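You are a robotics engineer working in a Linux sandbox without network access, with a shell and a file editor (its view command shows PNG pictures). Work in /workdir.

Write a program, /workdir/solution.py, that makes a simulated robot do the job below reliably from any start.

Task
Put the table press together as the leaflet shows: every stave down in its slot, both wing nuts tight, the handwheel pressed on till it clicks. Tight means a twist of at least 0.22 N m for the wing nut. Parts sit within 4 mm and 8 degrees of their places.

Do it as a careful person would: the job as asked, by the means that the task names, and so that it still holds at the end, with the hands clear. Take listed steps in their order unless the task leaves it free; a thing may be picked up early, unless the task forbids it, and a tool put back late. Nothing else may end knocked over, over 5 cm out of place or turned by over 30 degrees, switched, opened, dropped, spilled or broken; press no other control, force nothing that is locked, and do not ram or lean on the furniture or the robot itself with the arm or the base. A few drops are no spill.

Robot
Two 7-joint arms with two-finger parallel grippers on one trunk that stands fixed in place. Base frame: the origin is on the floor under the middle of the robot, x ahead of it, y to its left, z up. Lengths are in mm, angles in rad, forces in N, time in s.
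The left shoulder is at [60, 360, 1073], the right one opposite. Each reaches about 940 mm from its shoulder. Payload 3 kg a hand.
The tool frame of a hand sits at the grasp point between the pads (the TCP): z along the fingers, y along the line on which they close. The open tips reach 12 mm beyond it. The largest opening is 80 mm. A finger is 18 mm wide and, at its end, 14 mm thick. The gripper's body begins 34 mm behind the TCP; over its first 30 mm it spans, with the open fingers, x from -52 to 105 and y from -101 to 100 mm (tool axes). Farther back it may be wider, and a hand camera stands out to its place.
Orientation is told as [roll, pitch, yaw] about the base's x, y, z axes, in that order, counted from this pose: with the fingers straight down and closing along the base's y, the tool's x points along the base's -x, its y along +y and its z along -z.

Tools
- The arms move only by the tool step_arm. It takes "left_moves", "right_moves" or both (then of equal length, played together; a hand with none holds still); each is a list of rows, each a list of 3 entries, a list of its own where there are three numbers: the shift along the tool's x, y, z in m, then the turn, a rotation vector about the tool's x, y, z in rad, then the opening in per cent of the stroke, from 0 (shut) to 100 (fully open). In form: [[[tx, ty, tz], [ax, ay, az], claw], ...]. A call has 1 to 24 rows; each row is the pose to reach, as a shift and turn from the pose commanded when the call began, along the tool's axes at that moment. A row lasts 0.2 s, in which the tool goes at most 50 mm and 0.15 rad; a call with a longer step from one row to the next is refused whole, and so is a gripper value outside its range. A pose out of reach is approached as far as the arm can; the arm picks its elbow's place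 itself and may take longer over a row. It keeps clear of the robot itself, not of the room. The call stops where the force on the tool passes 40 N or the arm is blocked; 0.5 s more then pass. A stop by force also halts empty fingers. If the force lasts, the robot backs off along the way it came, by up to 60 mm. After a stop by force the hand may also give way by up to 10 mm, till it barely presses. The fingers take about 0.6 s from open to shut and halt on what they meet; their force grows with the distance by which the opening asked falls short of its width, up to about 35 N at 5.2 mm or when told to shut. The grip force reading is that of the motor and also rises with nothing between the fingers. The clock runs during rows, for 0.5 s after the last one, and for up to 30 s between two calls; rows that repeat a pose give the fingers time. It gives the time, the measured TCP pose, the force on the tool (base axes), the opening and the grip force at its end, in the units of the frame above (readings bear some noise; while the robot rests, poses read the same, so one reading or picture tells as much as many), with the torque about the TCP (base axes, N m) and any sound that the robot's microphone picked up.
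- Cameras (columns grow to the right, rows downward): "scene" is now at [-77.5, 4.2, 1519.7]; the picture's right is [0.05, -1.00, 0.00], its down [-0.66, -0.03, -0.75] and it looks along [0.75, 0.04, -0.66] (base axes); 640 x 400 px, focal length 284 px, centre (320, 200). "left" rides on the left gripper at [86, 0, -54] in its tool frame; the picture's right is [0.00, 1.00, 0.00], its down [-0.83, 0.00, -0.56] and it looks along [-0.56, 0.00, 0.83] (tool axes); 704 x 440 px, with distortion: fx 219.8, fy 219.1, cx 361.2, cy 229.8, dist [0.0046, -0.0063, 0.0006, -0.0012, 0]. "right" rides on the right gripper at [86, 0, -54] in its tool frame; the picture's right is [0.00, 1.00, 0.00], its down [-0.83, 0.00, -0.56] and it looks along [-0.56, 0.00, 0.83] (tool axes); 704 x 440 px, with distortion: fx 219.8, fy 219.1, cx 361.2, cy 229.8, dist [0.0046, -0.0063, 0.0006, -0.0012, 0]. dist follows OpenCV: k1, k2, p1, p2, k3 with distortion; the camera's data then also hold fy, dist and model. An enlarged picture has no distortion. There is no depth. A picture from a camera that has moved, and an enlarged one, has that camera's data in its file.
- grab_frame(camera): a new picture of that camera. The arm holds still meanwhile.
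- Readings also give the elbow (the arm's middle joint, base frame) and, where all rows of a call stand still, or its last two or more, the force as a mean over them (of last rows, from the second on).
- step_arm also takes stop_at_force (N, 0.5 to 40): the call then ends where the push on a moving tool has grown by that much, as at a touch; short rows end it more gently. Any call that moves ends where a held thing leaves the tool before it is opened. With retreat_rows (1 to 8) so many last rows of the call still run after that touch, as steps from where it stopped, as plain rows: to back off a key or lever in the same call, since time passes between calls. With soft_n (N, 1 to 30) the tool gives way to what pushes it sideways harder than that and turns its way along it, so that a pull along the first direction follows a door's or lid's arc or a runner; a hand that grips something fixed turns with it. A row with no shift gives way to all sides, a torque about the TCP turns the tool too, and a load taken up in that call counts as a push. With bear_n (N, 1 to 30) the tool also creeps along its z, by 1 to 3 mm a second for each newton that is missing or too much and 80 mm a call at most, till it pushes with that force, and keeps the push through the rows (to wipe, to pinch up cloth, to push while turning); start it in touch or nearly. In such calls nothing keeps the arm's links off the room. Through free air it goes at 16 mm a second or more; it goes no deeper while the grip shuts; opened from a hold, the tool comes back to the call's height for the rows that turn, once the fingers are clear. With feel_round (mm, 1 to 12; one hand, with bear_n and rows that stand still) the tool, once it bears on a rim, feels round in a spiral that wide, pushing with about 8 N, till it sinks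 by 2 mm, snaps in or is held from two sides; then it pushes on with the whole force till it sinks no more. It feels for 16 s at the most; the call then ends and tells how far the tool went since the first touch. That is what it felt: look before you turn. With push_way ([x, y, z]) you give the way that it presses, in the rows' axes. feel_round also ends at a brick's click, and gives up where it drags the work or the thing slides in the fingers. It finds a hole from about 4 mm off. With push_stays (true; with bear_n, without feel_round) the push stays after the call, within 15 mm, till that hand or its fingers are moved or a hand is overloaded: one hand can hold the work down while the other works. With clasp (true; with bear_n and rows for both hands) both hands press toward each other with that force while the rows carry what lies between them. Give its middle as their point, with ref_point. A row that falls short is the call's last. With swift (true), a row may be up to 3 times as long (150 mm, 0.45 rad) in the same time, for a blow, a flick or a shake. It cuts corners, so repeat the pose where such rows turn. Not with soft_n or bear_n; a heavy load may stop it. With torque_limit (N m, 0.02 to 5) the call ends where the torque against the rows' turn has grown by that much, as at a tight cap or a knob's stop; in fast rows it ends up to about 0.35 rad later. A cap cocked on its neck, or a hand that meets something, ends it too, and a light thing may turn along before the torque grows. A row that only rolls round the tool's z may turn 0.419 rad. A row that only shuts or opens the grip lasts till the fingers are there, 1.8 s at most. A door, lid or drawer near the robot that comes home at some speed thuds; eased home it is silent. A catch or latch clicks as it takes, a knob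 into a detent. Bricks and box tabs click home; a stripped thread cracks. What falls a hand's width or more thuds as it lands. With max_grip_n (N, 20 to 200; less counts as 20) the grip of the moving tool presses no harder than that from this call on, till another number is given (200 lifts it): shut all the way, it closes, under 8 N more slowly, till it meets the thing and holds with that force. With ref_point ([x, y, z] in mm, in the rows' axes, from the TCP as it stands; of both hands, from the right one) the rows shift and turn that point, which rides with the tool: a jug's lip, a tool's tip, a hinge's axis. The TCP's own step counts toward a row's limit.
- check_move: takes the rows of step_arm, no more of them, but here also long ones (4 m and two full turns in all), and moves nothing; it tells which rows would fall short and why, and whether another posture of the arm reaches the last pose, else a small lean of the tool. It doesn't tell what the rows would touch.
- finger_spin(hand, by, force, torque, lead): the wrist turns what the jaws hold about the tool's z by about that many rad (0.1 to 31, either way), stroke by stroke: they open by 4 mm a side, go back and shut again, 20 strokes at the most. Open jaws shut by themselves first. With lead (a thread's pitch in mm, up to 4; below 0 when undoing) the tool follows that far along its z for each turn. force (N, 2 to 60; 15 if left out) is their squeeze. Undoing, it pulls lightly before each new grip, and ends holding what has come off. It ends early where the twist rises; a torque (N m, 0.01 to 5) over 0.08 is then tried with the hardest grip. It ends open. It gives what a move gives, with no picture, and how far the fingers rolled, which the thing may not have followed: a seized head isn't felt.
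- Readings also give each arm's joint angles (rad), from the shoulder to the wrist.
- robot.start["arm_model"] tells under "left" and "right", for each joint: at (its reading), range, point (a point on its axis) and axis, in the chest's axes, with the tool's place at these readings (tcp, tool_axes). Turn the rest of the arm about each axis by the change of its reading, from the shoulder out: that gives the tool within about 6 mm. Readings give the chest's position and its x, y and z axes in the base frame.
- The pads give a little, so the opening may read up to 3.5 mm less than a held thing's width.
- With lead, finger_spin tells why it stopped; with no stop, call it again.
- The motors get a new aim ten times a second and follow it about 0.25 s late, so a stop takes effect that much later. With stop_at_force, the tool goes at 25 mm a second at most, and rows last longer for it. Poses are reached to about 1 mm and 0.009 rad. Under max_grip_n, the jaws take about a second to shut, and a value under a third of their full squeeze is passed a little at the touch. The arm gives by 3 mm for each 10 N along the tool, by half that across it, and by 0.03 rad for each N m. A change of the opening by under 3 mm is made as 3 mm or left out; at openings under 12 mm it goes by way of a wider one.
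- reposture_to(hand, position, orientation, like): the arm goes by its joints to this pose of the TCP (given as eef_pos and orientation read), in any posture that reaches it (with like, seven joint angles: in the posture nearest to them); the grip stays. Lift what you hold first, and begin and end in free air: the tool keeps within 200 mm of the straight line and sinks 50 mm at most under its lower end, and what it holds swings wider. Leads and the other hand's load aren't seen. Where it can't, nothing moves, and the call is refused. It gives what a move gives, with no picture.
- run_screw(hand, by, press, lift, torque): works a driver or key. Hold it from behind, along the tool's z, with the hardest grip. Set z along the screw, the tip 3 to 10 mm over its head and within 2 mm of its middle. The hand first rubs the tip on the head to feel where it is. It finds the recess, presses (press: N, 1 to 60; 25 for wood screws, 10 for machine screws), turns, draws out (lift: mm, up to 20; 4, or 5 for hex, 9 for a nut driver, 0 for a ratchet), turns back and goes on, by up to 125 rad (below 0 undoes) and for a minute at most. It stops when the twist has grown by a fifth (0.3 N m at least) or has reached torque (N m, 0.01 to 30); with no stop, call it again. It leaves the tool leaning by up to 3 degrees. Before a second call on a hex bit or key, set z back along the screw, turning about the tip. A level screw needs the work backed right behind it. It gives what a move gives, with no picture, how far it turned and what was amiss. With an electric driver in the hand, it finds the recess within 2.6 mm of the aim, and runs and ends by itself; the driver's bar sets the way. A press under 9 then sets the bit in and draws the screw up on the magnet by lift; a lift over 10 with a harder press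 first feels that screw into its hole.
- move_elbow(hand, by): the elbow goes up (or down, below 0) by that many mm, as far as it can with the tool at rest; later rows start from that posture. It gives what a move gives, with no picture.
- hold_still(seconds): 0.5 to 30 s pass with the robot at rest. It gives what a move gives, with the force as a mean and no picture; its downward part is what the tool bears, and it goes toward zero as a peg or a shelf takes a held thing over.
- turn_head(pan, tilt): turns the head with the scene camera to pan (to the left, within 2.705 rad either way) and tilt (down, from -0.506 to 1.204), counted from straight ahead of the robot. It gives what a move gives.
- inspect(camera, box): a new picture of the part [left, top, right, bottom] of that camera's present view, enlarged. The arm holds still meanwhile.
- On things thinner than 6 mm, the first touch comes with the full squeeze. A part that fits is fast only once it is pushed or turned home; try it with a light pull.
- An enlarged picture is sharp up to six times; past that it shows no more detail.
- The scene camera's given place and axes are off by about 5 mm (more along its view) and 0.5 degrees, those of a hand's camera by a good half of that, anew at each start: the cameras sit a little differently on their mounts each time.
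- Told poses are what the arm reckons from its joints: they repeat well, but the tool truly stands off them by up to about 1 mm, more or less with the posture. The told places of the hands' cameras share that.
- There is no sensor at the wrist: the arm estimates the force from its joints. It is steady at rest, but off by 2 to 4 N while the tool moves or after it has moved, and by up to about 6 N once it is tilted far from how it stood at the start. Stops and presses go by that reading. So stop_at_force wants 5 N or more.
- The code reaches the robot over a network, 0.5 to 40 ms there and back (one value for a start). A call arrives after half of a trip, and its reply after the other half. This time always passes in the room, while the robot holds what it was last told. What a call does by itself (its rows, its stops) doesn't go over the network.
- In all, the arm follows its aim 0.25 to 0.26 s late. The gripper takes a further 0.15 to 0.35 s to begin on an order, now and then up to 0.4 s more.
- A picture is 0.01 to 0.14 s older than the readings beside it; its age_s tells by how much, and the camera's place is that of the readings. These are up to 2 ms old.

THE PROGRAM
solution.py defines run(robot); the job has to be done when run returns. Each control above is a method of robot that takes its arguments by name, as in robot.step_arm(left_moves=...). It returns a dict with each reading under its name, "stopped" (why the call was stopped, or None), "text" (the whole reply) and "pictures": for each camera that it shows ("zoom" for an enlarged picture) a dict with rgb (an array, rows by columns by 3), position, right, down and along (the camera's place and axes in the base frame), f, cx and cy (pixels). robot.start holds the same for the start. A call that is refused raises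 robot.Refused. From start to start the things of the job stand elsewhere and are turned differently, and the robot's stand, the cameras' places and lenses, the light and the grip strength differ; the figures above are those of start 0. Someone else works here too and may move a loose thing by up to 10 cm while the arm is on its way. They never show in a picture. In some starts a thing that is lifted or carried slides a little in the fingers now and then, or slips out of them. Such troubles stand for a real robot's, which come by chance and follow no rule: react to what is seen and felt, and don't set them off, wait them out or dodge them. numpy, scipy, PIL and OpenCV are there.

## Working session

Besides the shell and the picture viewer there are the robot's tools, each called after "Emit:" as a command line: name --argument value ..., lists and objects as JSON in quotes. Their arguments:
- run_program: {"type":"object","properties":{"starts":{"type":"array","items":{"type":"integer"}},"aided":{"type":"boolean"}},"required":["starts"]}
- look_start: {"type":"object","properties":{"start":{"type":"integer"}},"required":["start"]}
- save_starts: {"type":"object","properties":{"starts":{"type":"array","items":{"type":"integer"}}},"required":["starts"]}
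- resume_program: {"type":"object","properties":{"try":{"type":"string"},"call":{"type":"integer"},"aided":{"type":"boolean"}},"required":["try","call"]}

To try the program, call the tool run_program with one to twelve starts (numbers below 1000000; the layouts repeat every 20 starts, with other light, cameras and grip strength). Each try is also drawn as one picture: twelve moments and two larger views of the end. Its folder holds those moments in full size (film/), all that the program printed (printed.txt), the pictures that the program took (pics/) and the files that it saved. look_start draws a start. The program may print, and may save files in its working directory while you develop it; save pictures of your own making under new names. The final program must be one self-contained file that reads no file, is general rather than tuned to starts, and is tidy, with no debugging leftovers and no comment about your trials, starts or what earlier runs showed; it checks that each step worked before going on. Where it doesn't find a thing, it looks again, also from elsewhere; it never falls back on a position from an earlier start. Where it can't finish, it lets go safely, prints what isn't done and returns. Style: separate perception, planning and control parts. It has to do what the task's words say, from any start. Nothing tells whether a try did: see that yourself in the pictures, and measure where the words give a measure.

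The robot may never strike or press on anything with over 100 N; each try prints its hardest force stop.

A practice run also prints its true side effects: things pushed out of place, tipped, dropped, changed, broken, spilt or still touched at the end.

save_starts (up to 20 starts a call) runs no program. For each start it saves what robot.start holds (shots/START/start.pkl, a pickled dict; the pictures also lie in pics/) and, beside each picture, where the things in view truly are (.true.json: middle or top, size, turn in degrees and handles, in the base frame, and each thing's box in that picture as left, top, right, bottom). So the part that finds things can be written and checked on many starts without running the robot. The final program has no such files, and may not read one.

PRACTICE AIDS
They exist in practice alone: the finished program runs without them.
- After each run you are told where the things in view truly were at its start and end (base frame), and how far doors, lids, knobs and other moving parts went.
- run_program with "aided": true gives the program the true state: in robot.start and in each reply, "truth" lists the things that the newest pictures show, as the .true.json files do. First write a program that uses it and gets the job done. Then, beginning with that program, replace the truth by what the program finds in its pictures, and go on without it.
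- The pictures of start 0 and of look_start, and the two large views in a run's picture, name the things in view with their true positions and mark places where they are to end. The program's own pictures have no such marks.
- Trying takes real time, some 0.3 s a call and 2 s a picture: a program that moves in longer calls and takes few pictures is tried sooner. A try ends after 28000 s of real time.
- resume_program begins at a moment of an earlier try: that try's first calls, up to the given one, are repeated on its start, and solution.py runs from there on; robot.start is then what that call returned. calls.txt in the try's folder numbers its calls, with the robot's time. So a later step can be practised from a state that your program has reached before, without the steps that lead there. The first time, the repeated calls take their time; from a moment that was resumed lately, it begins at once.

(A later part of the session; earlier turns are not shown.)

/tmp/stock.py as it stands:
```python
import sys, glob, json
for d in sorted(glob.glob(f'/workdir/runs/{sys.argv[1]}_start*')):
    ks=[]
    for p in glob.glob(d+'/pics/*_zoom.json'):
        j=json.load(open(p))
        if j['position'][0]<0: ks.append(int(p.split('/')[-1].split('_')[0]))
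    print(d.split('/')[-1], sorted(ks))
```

Emit:
run_program --starts '[502,601,602,604,606,608,612,615,617,619,620]'

```text
start 502: the program ran to its end; ended at 1068 s after 664 calls; force stops 0; side effects: none; picture: runs/054_start502/film.png
truly, at the start (base frame, mm): strainer plate middle [768.0, 515.0, 754.0], turned 134.0 degrees; hoop middle [893.0, 301.0, 755.0], turned -143.0 degrees; press head middle [846.0, -248.0, 797.0], turned -93.0 degrees; stave middle [602.0, 388.0, 798.0], turned -92.0 degrees; stave middle [601.0, 342.0, 798.0], turned -92.0 degrees; stave middle [600.0, 296.0, 798.0], turned -92.0 degrees; stave middle [599.0, 250.0, 798.0], turned -92.0 degrees; stave middle [648.0, 387.0, 798.0], turned -92.0 degrees; stave middle [647.0, 341.0, 798.0], turned -92.0 degrees; stave middle [646.0, 295.0, 798.0], turned -92.0 degrees; stave middle [645.0, 249.0, 798.0], turned -92.0 degrees; stave middle [694.0, 385.0, 798.0], turned -92.0 degrees; stave middle [693.0, 339.0, 798.0], turned -92.0 degrees; stave middle [692.0, 293.0, 798.0], turned -92.0 degrees; stave middle [691.0, 247.0, 798.0], turned -92.0 degrees; washer middle [621.0, -192.0, 762.0], turned -86.0 degrees
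truly, at the end (base frame, mm): strainer plate middle [791.0, 50.0, 797.0], turned 104.0 degrees; hoop middle [790.0, 50.0, 876.0], turned -158.0 degrees; press head middle [790.0, 50.0, 955.0], turned -90.0 degrees; stave middle [728.0, 50.0, 825.0], turned -180.0 degrees; stave middle [790.0, 113.0, 825.0], turned -90.0 degrees; stave middle [790.0, -12.0, 825.0], turned -90.0 degrees; stave middle [822.0, 104.0, 825.0], turned -120.0 degrees; stave middle [736.0, 19.0, 825.0], turned -150.0 degrees; stave middle [736.0, 81.0, 825.0], turned -30.0 degrees; stave middle [822.0, -4.0, 825.0], turned -60.0 degrees; stave middle [844.0, 81.0, 825.0], turned -149.0 degrees; stave middle [759.0, -4.0, 825.0], turned 60.0 degrees; stave middle [759.0, 104.0, 825.0], turned 120.0 degrees; stave middle [844.0, 19.0, 825.0], turned 150.0 degrees; stave middle [852.0, 50.0, 825.0], turned 179.0 degrees; washer middle [790.0, 152.0, 942.0], turned -90.0 degrees

start 601: the program ran to its end; ended at 1225 s after 742 calls; force stops 0; side effects: none; picture: runs/054_start601/film.png
truly, at the start (base frame, mm): strainer plate middle [909.0, 346.0, 754.0], turned -3.0 degrees; hoop middle [894.0, 192.0, 755.0], turned 88.0 degrees; press head middle [867.0, -139.0, 797.0], turned 84.0 degrees; stave middle [623.0, 410.0, 798.0], turned -82.0 degrees; stave middle [629.0, 364.0, 798.0], turned -82.0 degrees; stave middle [635.0, 319.0, 798.0], turned -82.0 degrees; stave middle [641.0, 273.0, 798.0], turned -82.0 degrees; stave middle [668.0, 416.0, 798.0], turned -82.0 degrees; stave middle [674.0, 370.0, 798.0], turned -82.0 degrees; stave middle [681.0, 325.0, 798.0], turned -82.0 degrees; stave middle [687.0, 279.0, 798.0], turned -82.0 degrees;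 stave middle [714.0, 422.0, 798.0], turned -82.0 degrees; stave middle [720.0, 377.0, 798.0], turned -82.0 degrees; stave middle [726.0, 331.0, 798.0], turned -82.0 degrees; stave middle [732.0, 285.0, 798.0], turned -82.0 degrees; washer middle [609.0, -238.0, 762.0], turned -85.0 degrees
truly, at the end (base frame, mm): strainer plate middle [791.0, 51.0, 797.0], turned -79.0 degrees; hoop middle [790.0, 51.0, 876.0], turned 102.0 degrees; press head middle [789.0, 49.0, 955.0], turned 90.0 degrees; stave middle [727.0, 50.0, 825.0], turned 180.0 degrees; stave middle [790.0, 113.0, 825.0], turned -90.0 degrees; stave middle [790.0, -12.0, 825.0], turned -90.0 degrees; stave middle [844.0, 19.0, 825.0], turned 150.0 degrees; stave middle [736.0, 19.0, 825.0], turned -150.0 degrees; stave middle [736.0, 81.0, 825.0], turned -30.0 degrees; stave middle [821.0, -4.0, 825.0], turned -59.0 degrees; stave middle [844.0, 81.0, 825.0], turned -150.0 degrees; stave middle [759.0, -4.0, 825.0], turned 60.0 degrees; stave middle [759.0, 104.0, 825.0], turned 120.0 degrees; stave middle [821.0, 104.0, 825.0], turned 60.0 degrees; stave middle [852.0, 50.0, 825.0], turned 0.0 degrees; washer middle [790.0, 153.0, 942.0], turned -90.0 degrees

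start 602: the program ran to its end; ended at 1075 s after 654 calls; force stops 0; side effects: none; picture: runs/054_start602/film.png
truly, at the start (base frame, mm): strainer plate middle [768.0, 515.0, 754.0], turned 134.0 degrees; hoop middle [893.0, 301.0, 755.0], turned -143.0 degrees; press head middle [846.0, -248.0, 797.0], turned -93.0 degrees; stave middle [602.0, 388.0, 798.0], turned -92.0 degrees; stave middle [601.0, 342.0, 798.0], turned -92.0 degrees; stave middle [600.0, 296.0, 798.0], turned -92.0 degrees; stave middle [599.0, 250.0, 798.0], turned -92.0 degrees; stave middle [648.0, 387.0, 798.0], turned -92.0 degrees; stave middle [647.0, 341.0, 798.0], turned -92.0 degrees; stave middle [646.0, 295.0, 798.0], turned -92.0 degrees; stave middle [645.0, 249.0, 798.0], turned -92.0 degrees; stave middle [694.0, 385.0, 798.0], turned -92.0 degrees; stave middle [693.0, 339.0, 798.0], turned -92.0 degrees; stave middle [692.0, 293.0, 798.0], turned -92.0 degrees; stave middle [691.0, 247.0, 798.0], turned -92.0 degrees; washer middle [621.0, -192.0, 762.0], turned -86.0 degrees
truly, at the end (base frame, mm): strainer plate middle [791.0, 50.0, 797.0], turned 104.0 degrees; hoop middle [789.0, 50.0, 877.0], turned -114.0 degrees; press head middle [790.0, 50.0, 955.0], turned -90.0 degrees; stave middle [727.0, 50.0, 825.0], turned 180.0 degrees; stave middle [790.0, 113.0, 825.0], turned -90.0 degrees; stave middle [790.0, -12.0, 825.0], turned -90.0 degrees; stave middle [822.0, 104.0, 825.0], turned -120.0 degrees; stave middle [736.0, 19.0, 825.0], turned -150.0 degrees; stave middle [736.0, 81.0, 825.0], turned -30.0 degrees; stave middle [822.0, -4.0, 825.0], turned -60.0 degrees; stave middle [844.0, 82.0, 825.0], turned -150.0 degrees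; stave middle [759.0, -4.0, 825.0], turned 60.0 degrees; stave middle [759.0, 104.0, 825.0], turned 120.0 degrees; stave middle [844.0, 19.0, 825.0], turned 150.0 degrees; stave middle [852.0, 50.0, 825.0], turned 0.0 degrees; washer middle [790.0, 152.0, 942.0], turned -90.0 degrees

start 604: the program ran to its end; ended at 1122 s after 692 calls; force stops 0; side effects: none; picture: runs/054_start604/film.png
truly, at the start (base frame, mm): strainer plate middle [896.0, 489.0, 754.0], turned 119.0 degrees; hoop middle [891.0, 282.0, 755.0], turned -15.0 degrees; press head middle [925.0, -336.0, 797.0], turned -84.0 degrees; stave middle [604.0, 478.0, 798.0], turned -86.0 degrees; stave middle [607.0, 432.0, 798.0], turned -86.0 degrees; stave middle [610.0, 386.0, 798.0], turned -86.0 degrees; stave middle [613.0, 340.0, 798.0], turned -86.0 degrees; stave middle [650.0, 481.0, 798.0], turned -86.0 degrees; stave middle [653.0, 435.0, 798.0], turned -86.0 degrees; stave middle [656.0, 389.0, 798.0], turned -86.0 degrees; stave middle [659.0, 343.0, 798.0], turned -86.0 degrees; stave middle [696.0, 484.0, 798.0], turned -86.0 degrees; stave middle [699.0, 438.0, 798.0], turned -86.0 degrees; stave middle [702.0, 392.0, 798.0], turned -86.0 degrees; stave middle [705.0, 346.0, 798.0], turned -86.0 degrees; washer middle [717.0, -289.0, 762.0], turned -70.0 degrees
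truly, at the end (base frame, mm): strainer plate middle [790.0, 100.0, 797.0], turned 74.0 degrees; hoop middle [789.0, 100.0, 876.0], turned -1.0 degrees; press head middle [789.0, 100.0, 955.0], turned -90.0 degrees; stave middle [728.0, 100.0, 825.0], turned 180.0 degrees; stave middle [790.0, 163.0, 825.0], turned -90.0 degrees; stave middle [790.0, 37.0, 825.0], turned -90.0 degrees; stave middle [844.0, 68.0, 825.0], turned 150.0 degrees; stave middle [736.0, 69.0, 825.0], turned -150.0 degrees; stave middle [736.0, 132.0, 825.0], turned -30.0 degrees; stave middle [821.0, 46.0, 825.0], turned -60.0 degrees; stave middle [844.0, 131.0, 825.0], turned -150.0 degrees; stave middle [759.0, 46.0, 825.0], turned 60.0 degrees; stave middle [759.0, 154.0, 825.0], turned 120.0 degrees; stave middle [821.0, 154.0, 825.0], turned -120.0 degrees; stave middle [853.0, 100.0, 825.0], turned 180.0 degrees; washer middle [791.0, 202.0, 942.0], turned -45.0 degrees

start 606: the program ran to its end; ended at 1239 s after 772 calls; force stops 0; side effects: none; picture: runs/054_start606/film.png
truly, at the start (base frame, mm): strainer plate middle [919.0, 292.0, 754.0], turned -11.0 degrees; hoop middle [874.0, 55.0, 755.0], turned 180.0 degrees; press head middle [883.0, -358.0, 797.0], turned 94.0 degrees; stave middle [604.0, 111.0, 798.0], turned -71.0 degrees; stave middle [619.0, 68.0, 798.0], turned -71.0 degrees; stave middle [634.0, 24.0, 798.0], turned -71.0 degrees; stave middle [648.0, -20.0, 798.0], turned -71.0 degrees; stave middle [648.0, 126.0, 798.0], turned -71.0 degrees; stave middle [663.0, 82.0, 798.0], turned -71.0 degrees; stave middle [677.0, 39.0, 798.0], turned -71.0 degrees; stave middle [692.0, -5.0, 798.0], turned -71.0 degrees; stave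 middle [692.0, 141.0, 798.0], turned -71.0 degrees; stave middle [706.0, 97.0, 798.0], turned -71.0 degrees; stave middle [721.0, 53.0, 798.0], turned -71.0 degrees; stave middle [736.0, 10.0, 798.0], turned -71.0 degrees; washer middle [677.0, -417.0, 762.0], turned -103.0 degrees
truly, at the end (base frame, mm): strainer plate middle [791.0, -100.0, 797.0], turned -62.0 degrees; hoop middle [791.0, -100.0, 877.0], turned 165.0 degrees; press head middle [790.0, -100.0, 955.0], turned 90.0 degrees; stave middle [736.0, -132.0, 825.0], turned -150.0 degrees; stave middle [790.0, -38.0, 825.0], turned -90.0 degrees; stave middle [790.0, -162.0, 825.0], turned -90.0 degrees; stave middle [844.0, -131.0, 825.0], turned -31.0 degrees; stave middle [736.0, -69.0, 825.0], turned -30.0 degrees; stave middle [759.0, -154.0, 825.0], turned -120.0 degrees; stave middle [821.0, -154.0, 825.0], turned -60.0 degrees; stave middle [853.0, -100.0, 825.0], turned 0.0 degrees; stave middle [728.0, -100.0, 825.0], turned 0.0 degrees; stave middle [759.0, -46.0, 825.0], turned -60.0 degrees; stave middle [822.0, -46.0, 825.0], turned -120.0 degrees; stave middle [844.0, -69.0, 825.0], turned -150.0 degrees; washer middle [791.0, 2.0, 942.0], turned -14.0 degrees

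start 608: the program ran to its end; ended at 1290 s after 760 calls; force stops 0; side effects: none; picture: runs/054_start608/film.png
truly, at the start (base frame, mm): strainer plate middle [792.0, 395.0, 754.0], turned 151.0 degrees; hoop middle [884.0, 194.0, 755.0], turned 82.0 degrees; press head middle [955.0, -411.0, 797.0], turned 123.0 degrees; stave middle [613.0, 274.0, 798.0], turned -95.0 degrees; stave middle [609.0, 228.0, 798.0], turned -95.0 degrees; stave middle [605.0, 182.0, 798.0], turned -95.0 degrees; stave middle [601.0, 136.0, 798.0], turned -95.0 degrees; stave middle [659.0, 270.0, 798.0], turned -95.0 degrees; stave middle [655.0, 224.0, 798.0], turned -95.0 degrees; stave middle [651.0, 178.0, 798.0], turned -95.0 degrees; stave middle [647.0, 132.0, 798.0], turned -95.0 degrees; stave middle [704.0, 266.0, 798.0], turned -95.0 degrees; stave middle [701.0, 220.0, 798.0], turned -95.0 degrees; stave middle [697.0, 175.0, 798.0], turned -95.0 degrees; stave middle [693.0, 129.0, 798.0], turned -95.0 degrees; washer middle [694.0, -382.0, 762.0], turned -106.0 degrees
truly, at the end (base frame, mm): strainer plate middle [790.0, -51.0, 797.0], turned -122.0 degrees; hoop middle [790.0, -51.0, 876.0], turned 68.0 degrees; press head middle [790.0, -49.0, 955.0], turned 90.0 degrees; stave middle [728.0, -50.0, 825.0], turned -180.0 degrees; stave middle [790.0, 13.0, 825.0], turned -90.0 degrees; stave middle [790.0, -112.0, 825.0], turned -90.0 degrees; stave middle [821.0, 4.0, 825.0], turned -120.0 degrees; stave middle [736.0, -81.0, 825.0], turned -150.0 degrees; stave middle [759.0, -104.0, 825.0], turned -120.0 degrees; stave middle [821.0, -104.0, 825.0], turned -60.0 degrees; stave middle [844.0, -19.0, 825.0], turned -150.0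 degrees; stave middle [735.0, -19.0, 825.0], turned -30.0 degrees; stave middle [759.0, 4.0, 825.0], turned 120.0 degrees; stave middle [844.0, -81.0, 825.0], turned 150.0 degrees; stave middle [853.0, -50.0, 825.0], turned 0.0 degrees; washer middle [790.0, 51.0, 942.0], turned -45.0 degrees

start 612: the program ran to its end; ended at 1082 s after 657 calls; force stops 0; side effects: none; picture: runs/054_start612/film.png
truly, at the start (base frame, mm): strainer plate middle [789.0, 472.0, 754.0], turned 13.0 degrees; hoop middle [853.0, 217.0, 755.0], turned -104.0 degrees; press head middle [969.0, -344.0, 797.0], turned 157.0 degrees; stave middle [608.0, 297.0, 798.0], turned -88.0 degrees; stave middle [609.0, 251.0, 798.0], turned -88.0 degrees; stave middle [611.0, 205.0, 798.0], turned -88.0 degrees; stave middle [613.0, 159.0, 798.0], turned -88.0 degrees; stave middle [654.0, 298.0, 798.0], turned -88.0 degrees; stave middle [655.0, 252.0, 798.0], turned -88.0 degrees; stave middle [657.0, 206.0, 798.0], turned -88.0 degrees; stave middle [659.0, 160.0, 798.0], turned -88.0 degrees; stave middle [700.0, 300.0, 798.0], turned -88.0 degrees; stave middle [701.0, 254.0, 798.0], turned -88.0 degrees; stave middle [703.0, 208.0, 798.0], turned -88.0 degrees; stave middle [705.0, 162.0, 798.0], turned -88.0 degrees; washer middle [672.0, -349.0, 762.0], turned -121.0 degrees
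truly, at the end (base frame, mm): strainer plate middle [790.0, 0.0, 797.0], turned -18.0 degrees; hoop middle [790.0, 0.0, 876.0], turned -120.0 degrees; press head middle [791.0, -1.0, 955.0], turned 90.0 degrees; stave middle [727.0, 0.0, 825.0], turned -180.0 degrees; stave middle [790.0, 63.0, 825.0], turned -90.0 degrees; stave middle [790.0, -62.0, 825.0], turned -90.0 degrees; stave middle [821.0, 54.0, 825.0], turned -121.0 degrees; stave middle [736.0, -31.0, 825.0], turned -150.0 degrees; stave middle [759.0, -54.0, 825.0], turned -120.0 degrees; stave middle [821.0, -54.0, 825.0], turned -60.0 degrees; stave middle [853.0, 0.0, 825.0], turned 180.0 degrees; stave middle [736.0, 31.0, 825.0], turned -30.0 degrees; stave middle [759.0, 54.0, 825.0], turned 120.0 degrees; stave middle [844.0, -31.0, 825.0], turned 150.0 degrees; stave middle [844.0, 31.0, 825.0], turned -150.0 degrees; washer middle [790.0, 102.0, 942.0], turned -45.0 degrees

start 615: the program ran to its end; ended at 1041 s after 639 calls; force stops 0; side effects: none; picture: runs/054_start615/film.png
truly, at the start (base frame, mm): strainer plate middle [688.0, 507.0, 754.0], turned -101.0 degrees; hoop middle [884.0, 303.0, 755.0], turned -124.0 degrees; press head middle [898.0, -148.0, 797.0], turned -95.0 degrees; stave middle [618.0, 393.0, 798.0], turned -94.0 degrees; stave middle [615.0, 348.0, 798.0], turned -94.0 degrees; stave middle [611.0, 302.0, 798.0], turned -94.0 degrees; stave middle [608.0, 256.0, 798.0], turned -94.0 degrees; stave middle [664.0, 390.0, 798.0], turned -94.0 degrees; stave middle [661.0, 344.0, 798.0], turned -94.0 degrees; stave middle [657.0, 298.0, 798.0], turned -94.0 degrees; stave middle [654.0, 253.0, 798.0], turned -94.0 degrees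; stave middle [710.0, 387.0, 798.0], turned -94.0 degrees; stave middle [706.0, 341.0, 798.0], turned -94.0 degrees; stave middle [703.0, 295.0, 798.0], turned -94.0 degrees; stave middle [700.0, 249.0, 798.0], turned -94.0 degrees; washer middle [641.0, -140.0, 762.0], turned -75.0 degrees
truly, at the end (base frame, mm): strainer plate middle [791.0, 99.0, 797.0], turned -100.0 degrees; hoop middle [790.0, 100.0, 876.0], turned -125.0 degrees; press head middle [790.0, 100.0, 955.0], turned -90.0 degrees; stave middle [728.0, 100.0, 825.0], turned 180.0 degrees; stave middle [790.0, 163.0, 825.0], turned -90.0 degrees; stave middle [790.0, 38.0, 825.0], turned -90.0 degrees; stave middle [821.0, 46.0, 825.0], turned -60.0 degrees; stave middle [736.0, 69.0, 825.0], turned -150.0 degrees; stave middle [736.0, 131.0, 825.0], turned -30.0 degrees; stave middle [821.0, 154.0, 825.0], turned -120.0 degrees; stave middle [844.0, 131.0, 825.0], turned -149.0 degrees; stave middle [759.0, 46.0, 825.0], turned 60.0 degrees; stave middle [759.0, 154.0, 825.0], turned 120.0 degrees; stave middle [844.0, 69.0, 825.0], turned 150.0 degrees; stave middle [853.0, 100.0, 825.0], turned 180.0 degrees; washer middle [791.0, 202.0, 942.0], turned -45.0 degrees

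start 617: the program ran to its end; ended at 1339 s after 772 calls; force stops 0; side effects: none; picture: runs/054_start617/film.png
truly, at the start (base frame, mm): strainer plate middle [829.0, 489.0, 754.0], turned -111.0 degrees; hoop middle [915.0, 284.0, 755.0], turned -94.0 degrees; press head middle [899.0, -8.0, 797.0], turned 93.0 degrees; stave middle [596.0, 404.0, 798.0], turned -77.0 degrees; stave middle [607.0, 359.0, 798.0], turned -77.0 degrees; stave middle [618.0, 314.0, 798.0], turned -77.0 degrees; stave middle [628.0, 269.0, 798.0], turned -77.0 degrees; stave middle [641.0, 414.0, 798.0], turned -77.0 degrees; stave middle [652.0, 370.0, 798.0], turned -77.0 degrees; stave middle [663.0, 325.0, 798.0], turned -77.0 degrees; stave middle [673.0, 280.0, 798.0], turned -77.0 degrees; stave middle [686.0, 425.0, 798.0], turned -77.0 degrees; stave middle [697.0, 380.0, 798.0], turned -77.0 degrees; stave middle [707.0, 335.0, 798.0], turned -77.0 degrees; stave middle [718.0, 291.0, 798.0], turned -77.0 degrees; washer middle [629.0, -313.0, 762.0], turned -91.0 degrees
truly, at the end (base frame, mm): strainer plate middle [790.0, 50.0, 797.0], turned -141.0 degrees; hoop middle [791.0, 51.0, 877.0], turned -155.0 degrees; press head middle [789.0, 50.0, 955.0], turned 90.0 degrees; stave middle [727.0, 50.0, 825.0], turned 180.0 degrees; stave middle [790.0, 113.0, 825.0], turned -90.0 degrees; stave middle [790.0, -12.0, 825.0], turned -90.0 degrees; stave middle [844.0, 19.0, 825.0], turned -30.0 degrees; stave middle [736.0, 19.0, 825.0], turned -150.0 degrees; stave middle [759.0, -4.0, 825.0], turned -120.0 degrees; stave middle [821.0, -4.0, 825.0], turned -60.0 degrees; stave middle [844.0, 81.0, 825.0], turned -149.0 degrees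; stave middle [736.0, 81.0, 825.0], turned -30.0 degrees; stave middle [759.0, 105.0, 825.0], turned -60.0 degrees; stave middle [821.0, 104.0, 825.0], turned -120.0 degrees; stave middle [853.0, 50.0, 825.0], turned -180.0 degrees; washer middle [791.0, 152.0, 942.0], turned -135.0 degrees

start 619: the program ran to its end; ended at 1043 s after 632 calls; force stops 0; side effects: none; picture: runs/054_start619/film.png
truly, at the start (base frame, mm): strainer plate middle [844.0, 335.0, 754.0], turned -179.0 degrees; hoop middle [842.0, 107.0, 755.0], turned -95.0 degrees; press head middle [859.0, -337.0, 797.0], turned 101.0 degrees; stave middle [626.0, 235.0, 798.0], turned -102.0 degrees; stave middle [616.0, 190.0, 798.0], turned -102.0 degrees; stave middle [606.0, 145.0, 798.0], turned -102.0 degrees; stave middle [597.0, 100.0, 798.0], turned -102.0 degrees; stave middle [671.0, 226.0, 798.0], turned -102.0 degrees; stave middle [661.0, 181.0, 798.0], turned -102.0 degrees; stave middle [651.0, 136.0, 798.0], turned -102.0 degrees; stave middle [642.0, 91.0, 798.0], turned -102.0 degrees; stave middle [716.0, 216.0, 798.0], turned -102.0 degrees; stave middle [706.0, 171.0, 798.0], turned -102.0 degrees; stave middle [696.0, 126.0, 798.0], turned -102.0 degrees; stave middle [687.0, 81.0, 798.0], turned -102.0 degrees; washer middle [635.0, -455.0, 762.0], turned -60.0 degrees
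truly, at the end (base frame, mm): strainer plate middle [790.0, -101.0, 797.0], turned -105.0 degrees; hoop middle [790.0, -101.0, 876.0], turned -81.0 degrees; press head middle [790.0, -99.0, 955.0], turned 90.0 degrees; stave middle [735.0, -69.0, 825.0], turned -30.0 degrees; stave middle [790.0, -38.0, 825.0], turned -90.0 degrees; stave middle [790.0, -162.0, 825.0], turned -90.0 degrees; stave middle [821.0, -154.0, 825.0], turned -60.0 degrees; stave middle [727.0, -100.0, 825.0], turned 180.0 degrees; stave middle [759.0, -154.0, 825.0], turned -120.0 degrees; stave middle [821.0, -46.0, 825.0], turned -120.0 degrees; stave middle [844.0, -69.0, 825.0], turned -150.0 degrees; stave middle [736.0, -131.0, 825.0], turned -150.0 degrees; stave middle [759.0, -46.0, 825.0], turned 120.0 degrees; stave middle [844.0, -131.0, 825.0], turned 150.0 degrees; stave middle [853.0, -100.0, 825.0], turned 0.0 degrees; washer middle [790.0, 1.0, 942.0], turned -15.0 degrees

start 620: the program ran to its end; ended at 1083 s after 679 calls; force stops 0; side effects: none; picture: runs/054_start620/film.png
truly, at the start (base frame, mm): strainer plate middle [911.0, 445.0, 754.0], turned 148.0 degrees; hoop middle [866.0, 246.0, 755.0], turned 92.0 degrees; press head middle [886.0, -135.0, 797.0], turned -103.0 degrees; stave middle [628.0, 414.0, 798.0], turned -85.0 degrees; stave middle [632.0, 368.0, 798.0], turned -85.0 degrees; stave middle [637.0, 322.0, 798.0], turned -85.0 degrees; stave middle [641.0, 276.0, 798.0], turned -85.0 degrees; stave middle [674.0, 418.0, 798.0], turned -85.0 degrees; stave middle [678.0, 372.0, 798.0], turned -85.0 degrees; stave middle [682.0, 326.0, 798.0], turned -85.0 degrees; stave middle [687.0, 281.0, 798.0], turned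 -85.0 degrees; stave middle [719.0, 422.0, 798.0], turned -85.0 degrees; stave middle [724.0, 377.0, 798.0], turned -85.0 degrees; stave middle [728.0, 331.0, 798.0], turned -85.0 degrees; stave middle [733.0, 285.0, 798.0], turned -85.0 degrees; washer middle [644.0, -273.0, 762.0], turned -77.0 degrees
truly, at the end (base frame, mm): strainer plate middle [790.0, 50.0, 797.0], turned -108.0 degrees; hoop middle [790.0, 50.0, 876.0], turned 123.0 degrees; press head middle [790.0, 49.0, 955.0], turned -90.0 degrees; stave middle [727.0, 50.0, 825.0], turned -180.0 degrees; stave middle [790.0, 113.0, 825.0], turned -90.0 degrees; stave middle [790.0, -13.0, 825.0], turned -90.0 degrees; stave middle [844.0, 19.0, 825.0], turned 150.0 degrees; stave middle [736.0, 19.0, 825.0], turned -150.0 degrees; stave middle [736.0, 82.0, 825.0], turned -30.0 degrees; stave middle [821.0, -4.0, 825.0], turned -60.0 degrees; stave middle [844.0, 81.0, 825.0], turned -149.0 degrees; stave middle [759.0, -4.0, 825.0], turned 60.0 degrees; stave middle [759.0, 104.0, 825.0], turned 120.0 degrees; stave middle [822.0, 104.0, 825.0], turned -120.0 degrees; stave middle [853.0, 50.0, 825.0], turned -180.0 degrees; washer middle [790.0, 153.0, 942.0], turned -135.0 degrees
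```

```bash
cd /workdir; md5sum solution.py; for d in runs/054_start*; do echo "== $d"; cat $d/printed.txt; done; python3 /tmp/stock.py 054
```

```text
191d4fd23f663cd60225b1e826abe371  solution.py
== runs/054_start502
== runs/054_start601
== runs/054_start602
== runs/054_start604
== runs/054_start606
== runs/054_start608
== runs/054_start612
== runs/054_start615
== runs/054_start617
== runs/054_start619
== runs/054_start620
054_start502 [3, 4, 5, 11, 467, 468, 469]
054_start601 [3, 4, 5, 6, 208, 209, 210, 224, 238, 315, 316, 317]
054_start602 [3, 4, 5, 11]
054_start604 [3, 4, 5, 6]
054_start606 [3, 4, 5, 6, 68, 69, 70, 85, 100, 118, 119, 120, 135, 149, 587, 588, 589]
054_start608 [3, 4, 5, 6, 708, 709, 710, 723, 737]
054_start612 [3, 4, 5, 11]
054_start615 [3, 4, 5, 6]
054_start617 [3, 4, 5, 6, 262, 263, 264, 280, 297]
054_start619 [3, 4, 5, 6]
054_start620 [3, 4, 5, 6]
```

```bash
cd /workdir; python3 /tmp/endsheet.py 054 502,601,602,604,606,608 /tmp/e1.png; python3 /tmp/endsheet.py 054 612,615,617,619,620 /tmp/e2.png; ls runs/054_start601 | head -20; cat /tmp/endsheet.py; cat /tmp/before.py
```

```text
calls.txt
film
film.png
pics
printed.txt
solution.py
import sys, glob, json, cv2, numpy as np
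run=sys.argv[1]; starts=sys.argv[2].split(','); out=sys.argv[3]
rows=[]
for s in starts:
    d=f'/workdir/runs/{run}_start{s}'
    last=cv2.imread(sorted(glob.glob(d+'/film/*.png'))[-1])
    crop=cv2.resize(last[90:260,200:470],(350,220),interpolation=cv2.INTER_CUBIC)
    cv2.putText(crop,s,(4,20),0,0.7,(0,255,255),2)
    pics=sorted(glob.glob(d+'/pics/*_zoom.png'),key=lambda p:int(p.split('/')[-1].split('_')[0]))
    row=[crop]
    for p in (pics[-7],pics[-5],pics[-1]):
        im=cv2.imread(p)[::-1,::-1].copy(); im=cv2.resize(im,(350,220),interpolation=cv2.INTER_AREA)
        cv2.putText(im,p.split('/')[-1][:3],(4,20),0,0.6,(0,255,255),2); row.append(im)
    rows.append(np.hstack(row))
cv2.imwrite(out,np.vstack(rows))
import sys, glob, json, cv2, numpy as np
rows=[]
for a in sys.argv[2:]:
    run,k=a.split(':'); k=int(k)
    pics=sorted(glob.glob(f'/workdir/runs/{run}/pics/*_zoom.png'),key=lambda p:int(p.split('/')[-1].split('_')[0]))
    n=[int(p.split('/')[-1].split('_')[0]) for p in pics]; i=n.index(k)
    row=[]
    for j in (i-2,i-1,i+3,i+7):
        j=min(j,len(pics)-1); p=pics[j]; im=cv2.imread(p)
        if json.load(open(p[:-3]+'json'))['position'][0]>0: im=im[::-1,::-1].copy()
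        im=cv2.resize(im,(350,220),interpolation=cv2.INTER_AREA)
        cv2.putText(im,f'{run[-3:]}:{n[j]}',(4,20),0,0.6,(0,255,255),2); row.append(im)
    rows.append(np.hstack(row))
cv2.imwrite(sys.argv[1],np.vstack(rows))
```

View /tmp/e1.png

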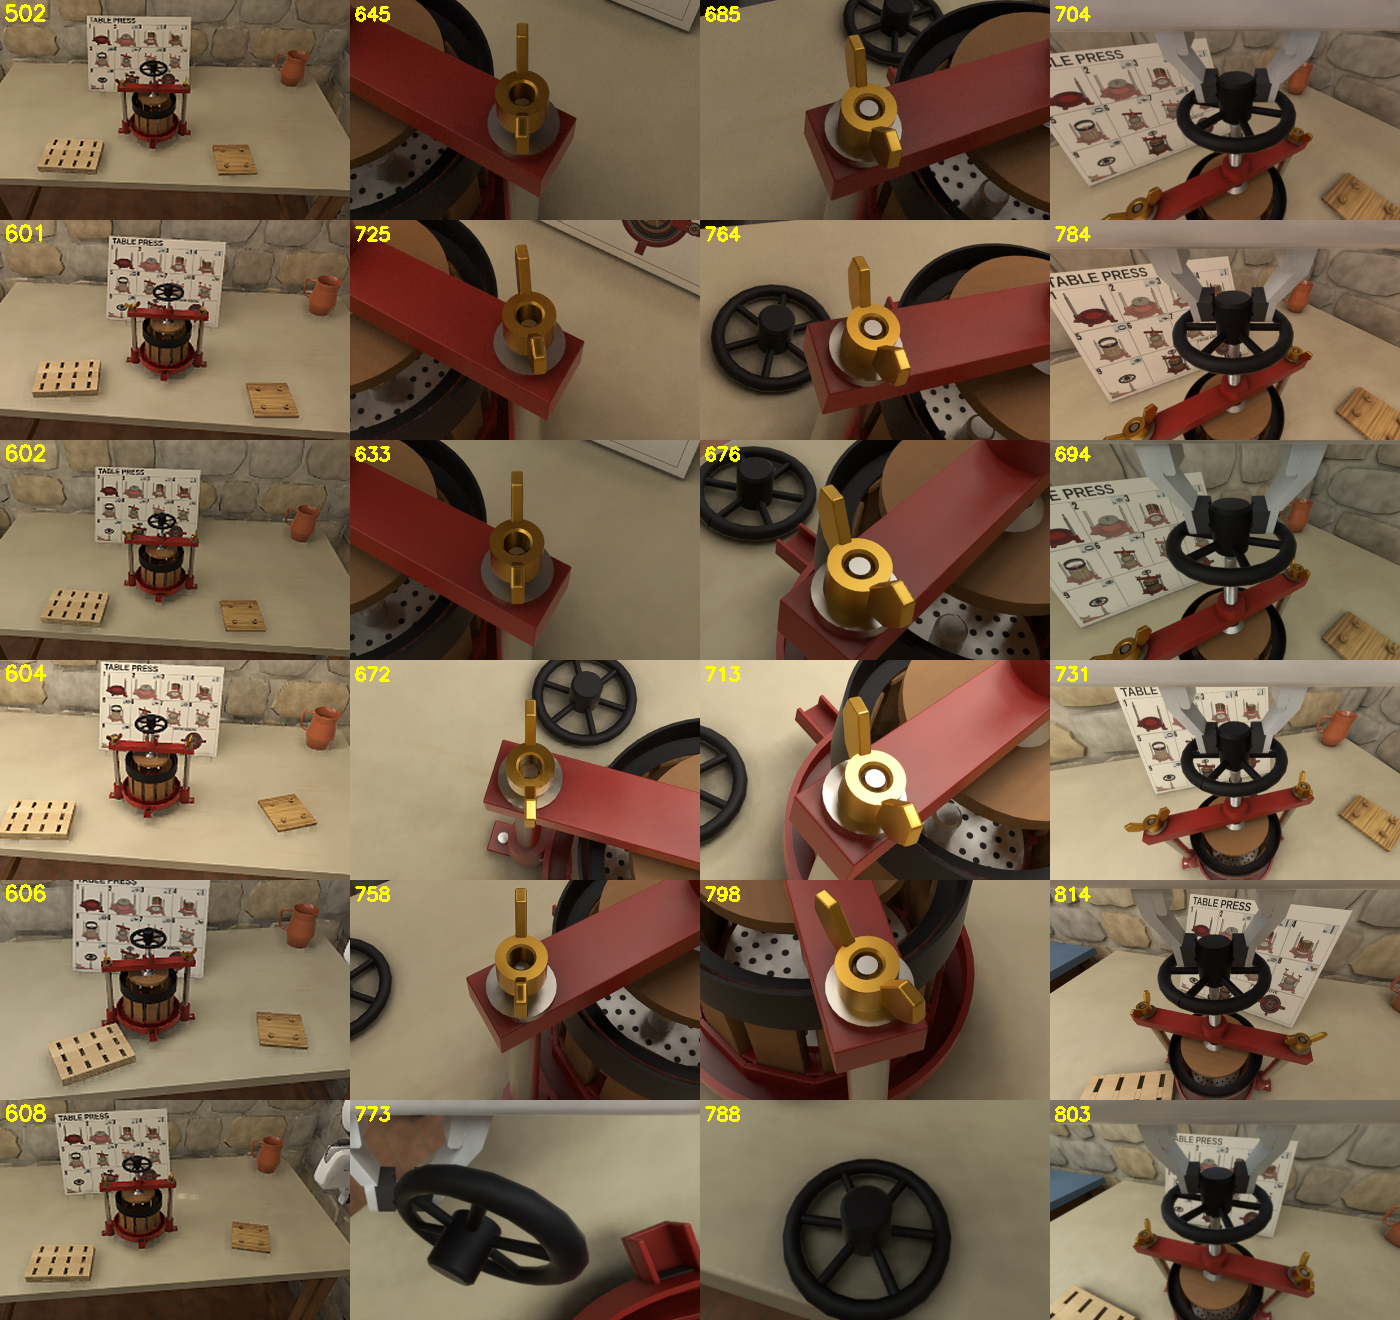

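View /tmp/e2.png

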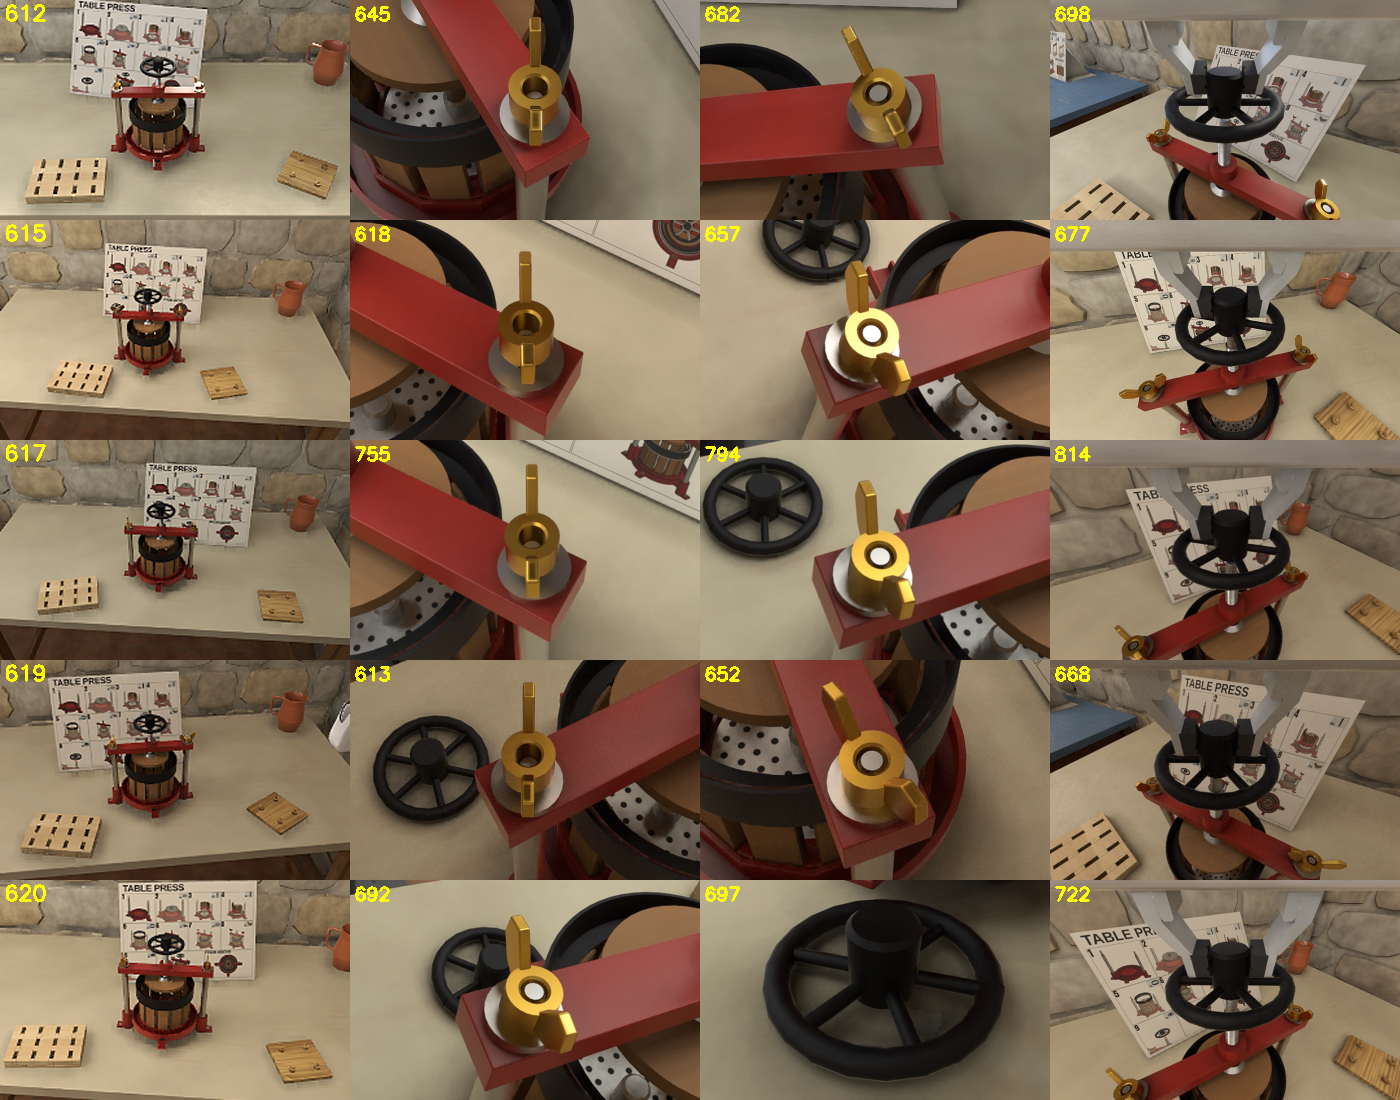

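```bash
cd /workdir; python3 /tmp/before.py /tmp/e3.png 054_start502:467 054_start601:208 054_start601:315 054_start606:68 054_start606:118 054_start606:587 054_start608:708 054_start617:262; tail -n 60 runs/054_start601/calls.txt | cut -c1-260
```

```text
683 1138.4 s step_arm
684 1144.9 s step_arm
685 1149.0 s step_arm
686 1150.3 s step_arm
687 1152.7 s step_arm
688 1154.0 s step_arm
689 1155.2 s step_arm
690 1155.2 s check_move
691 1156.1 s step_arm
692 1156.2 s inspect
693 1157.3 s check_move
694 1161.4 s step_arm
695 1162.3 s step_arm
696 1164.7 s step_arm
697 1165.6 s step_arm
698 1166.5 s step_arm
699 1167.4 s step_arm
700 1168.3 s step_arm
701 1169.3 s step_arm
702 1170.2 s step_arm
703 1171.1 s step_arm
704 1172.0 s step_arm
705 1173.0 s step_arm
706 1173.9 s step_arm
707 1174.8 s step_arm
708 1176.3 s step_arm
709 1177.5 s step_arm
710 1177.5 s check_move
711 1178.4 s step_arm
712 1178.5 s inspect
713 1179.9 s check_move
714 1184.3 s step_arm
715 1185.2 s step_arm
716 1187.0 s reposture_to
717 1187.1 s check_move
718 1191.2 s step_arm
719 1191.2 s inspect
720 1194.8 s step_arm
721 1194.8 s inspect
722 1197.4 s step_arm
723 1198.5 s step_arm
724 1199.7 s step_arm
725 1200.5 s step_arm
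726 1200.6 s check_move
727 1203.7 s step_arm
728 1203.8 s inspect
729 1204.8 s step_arm
730 1205.8 s step_arm
731 1205.8 s inspect
732 1208.3 s step_arm
733 1209.2 s step_arm
734 1212.8 s step_arm
735 1215.8 s step_arm
736 1216.9 s step_arm
737 1217.9 s step_arm
738 1218.8 s step_arm
739 1219.8 s step_arm
740 1220.7 s step_arm
741 1220.7 s check_move
742 1224.5 s step_arm
```

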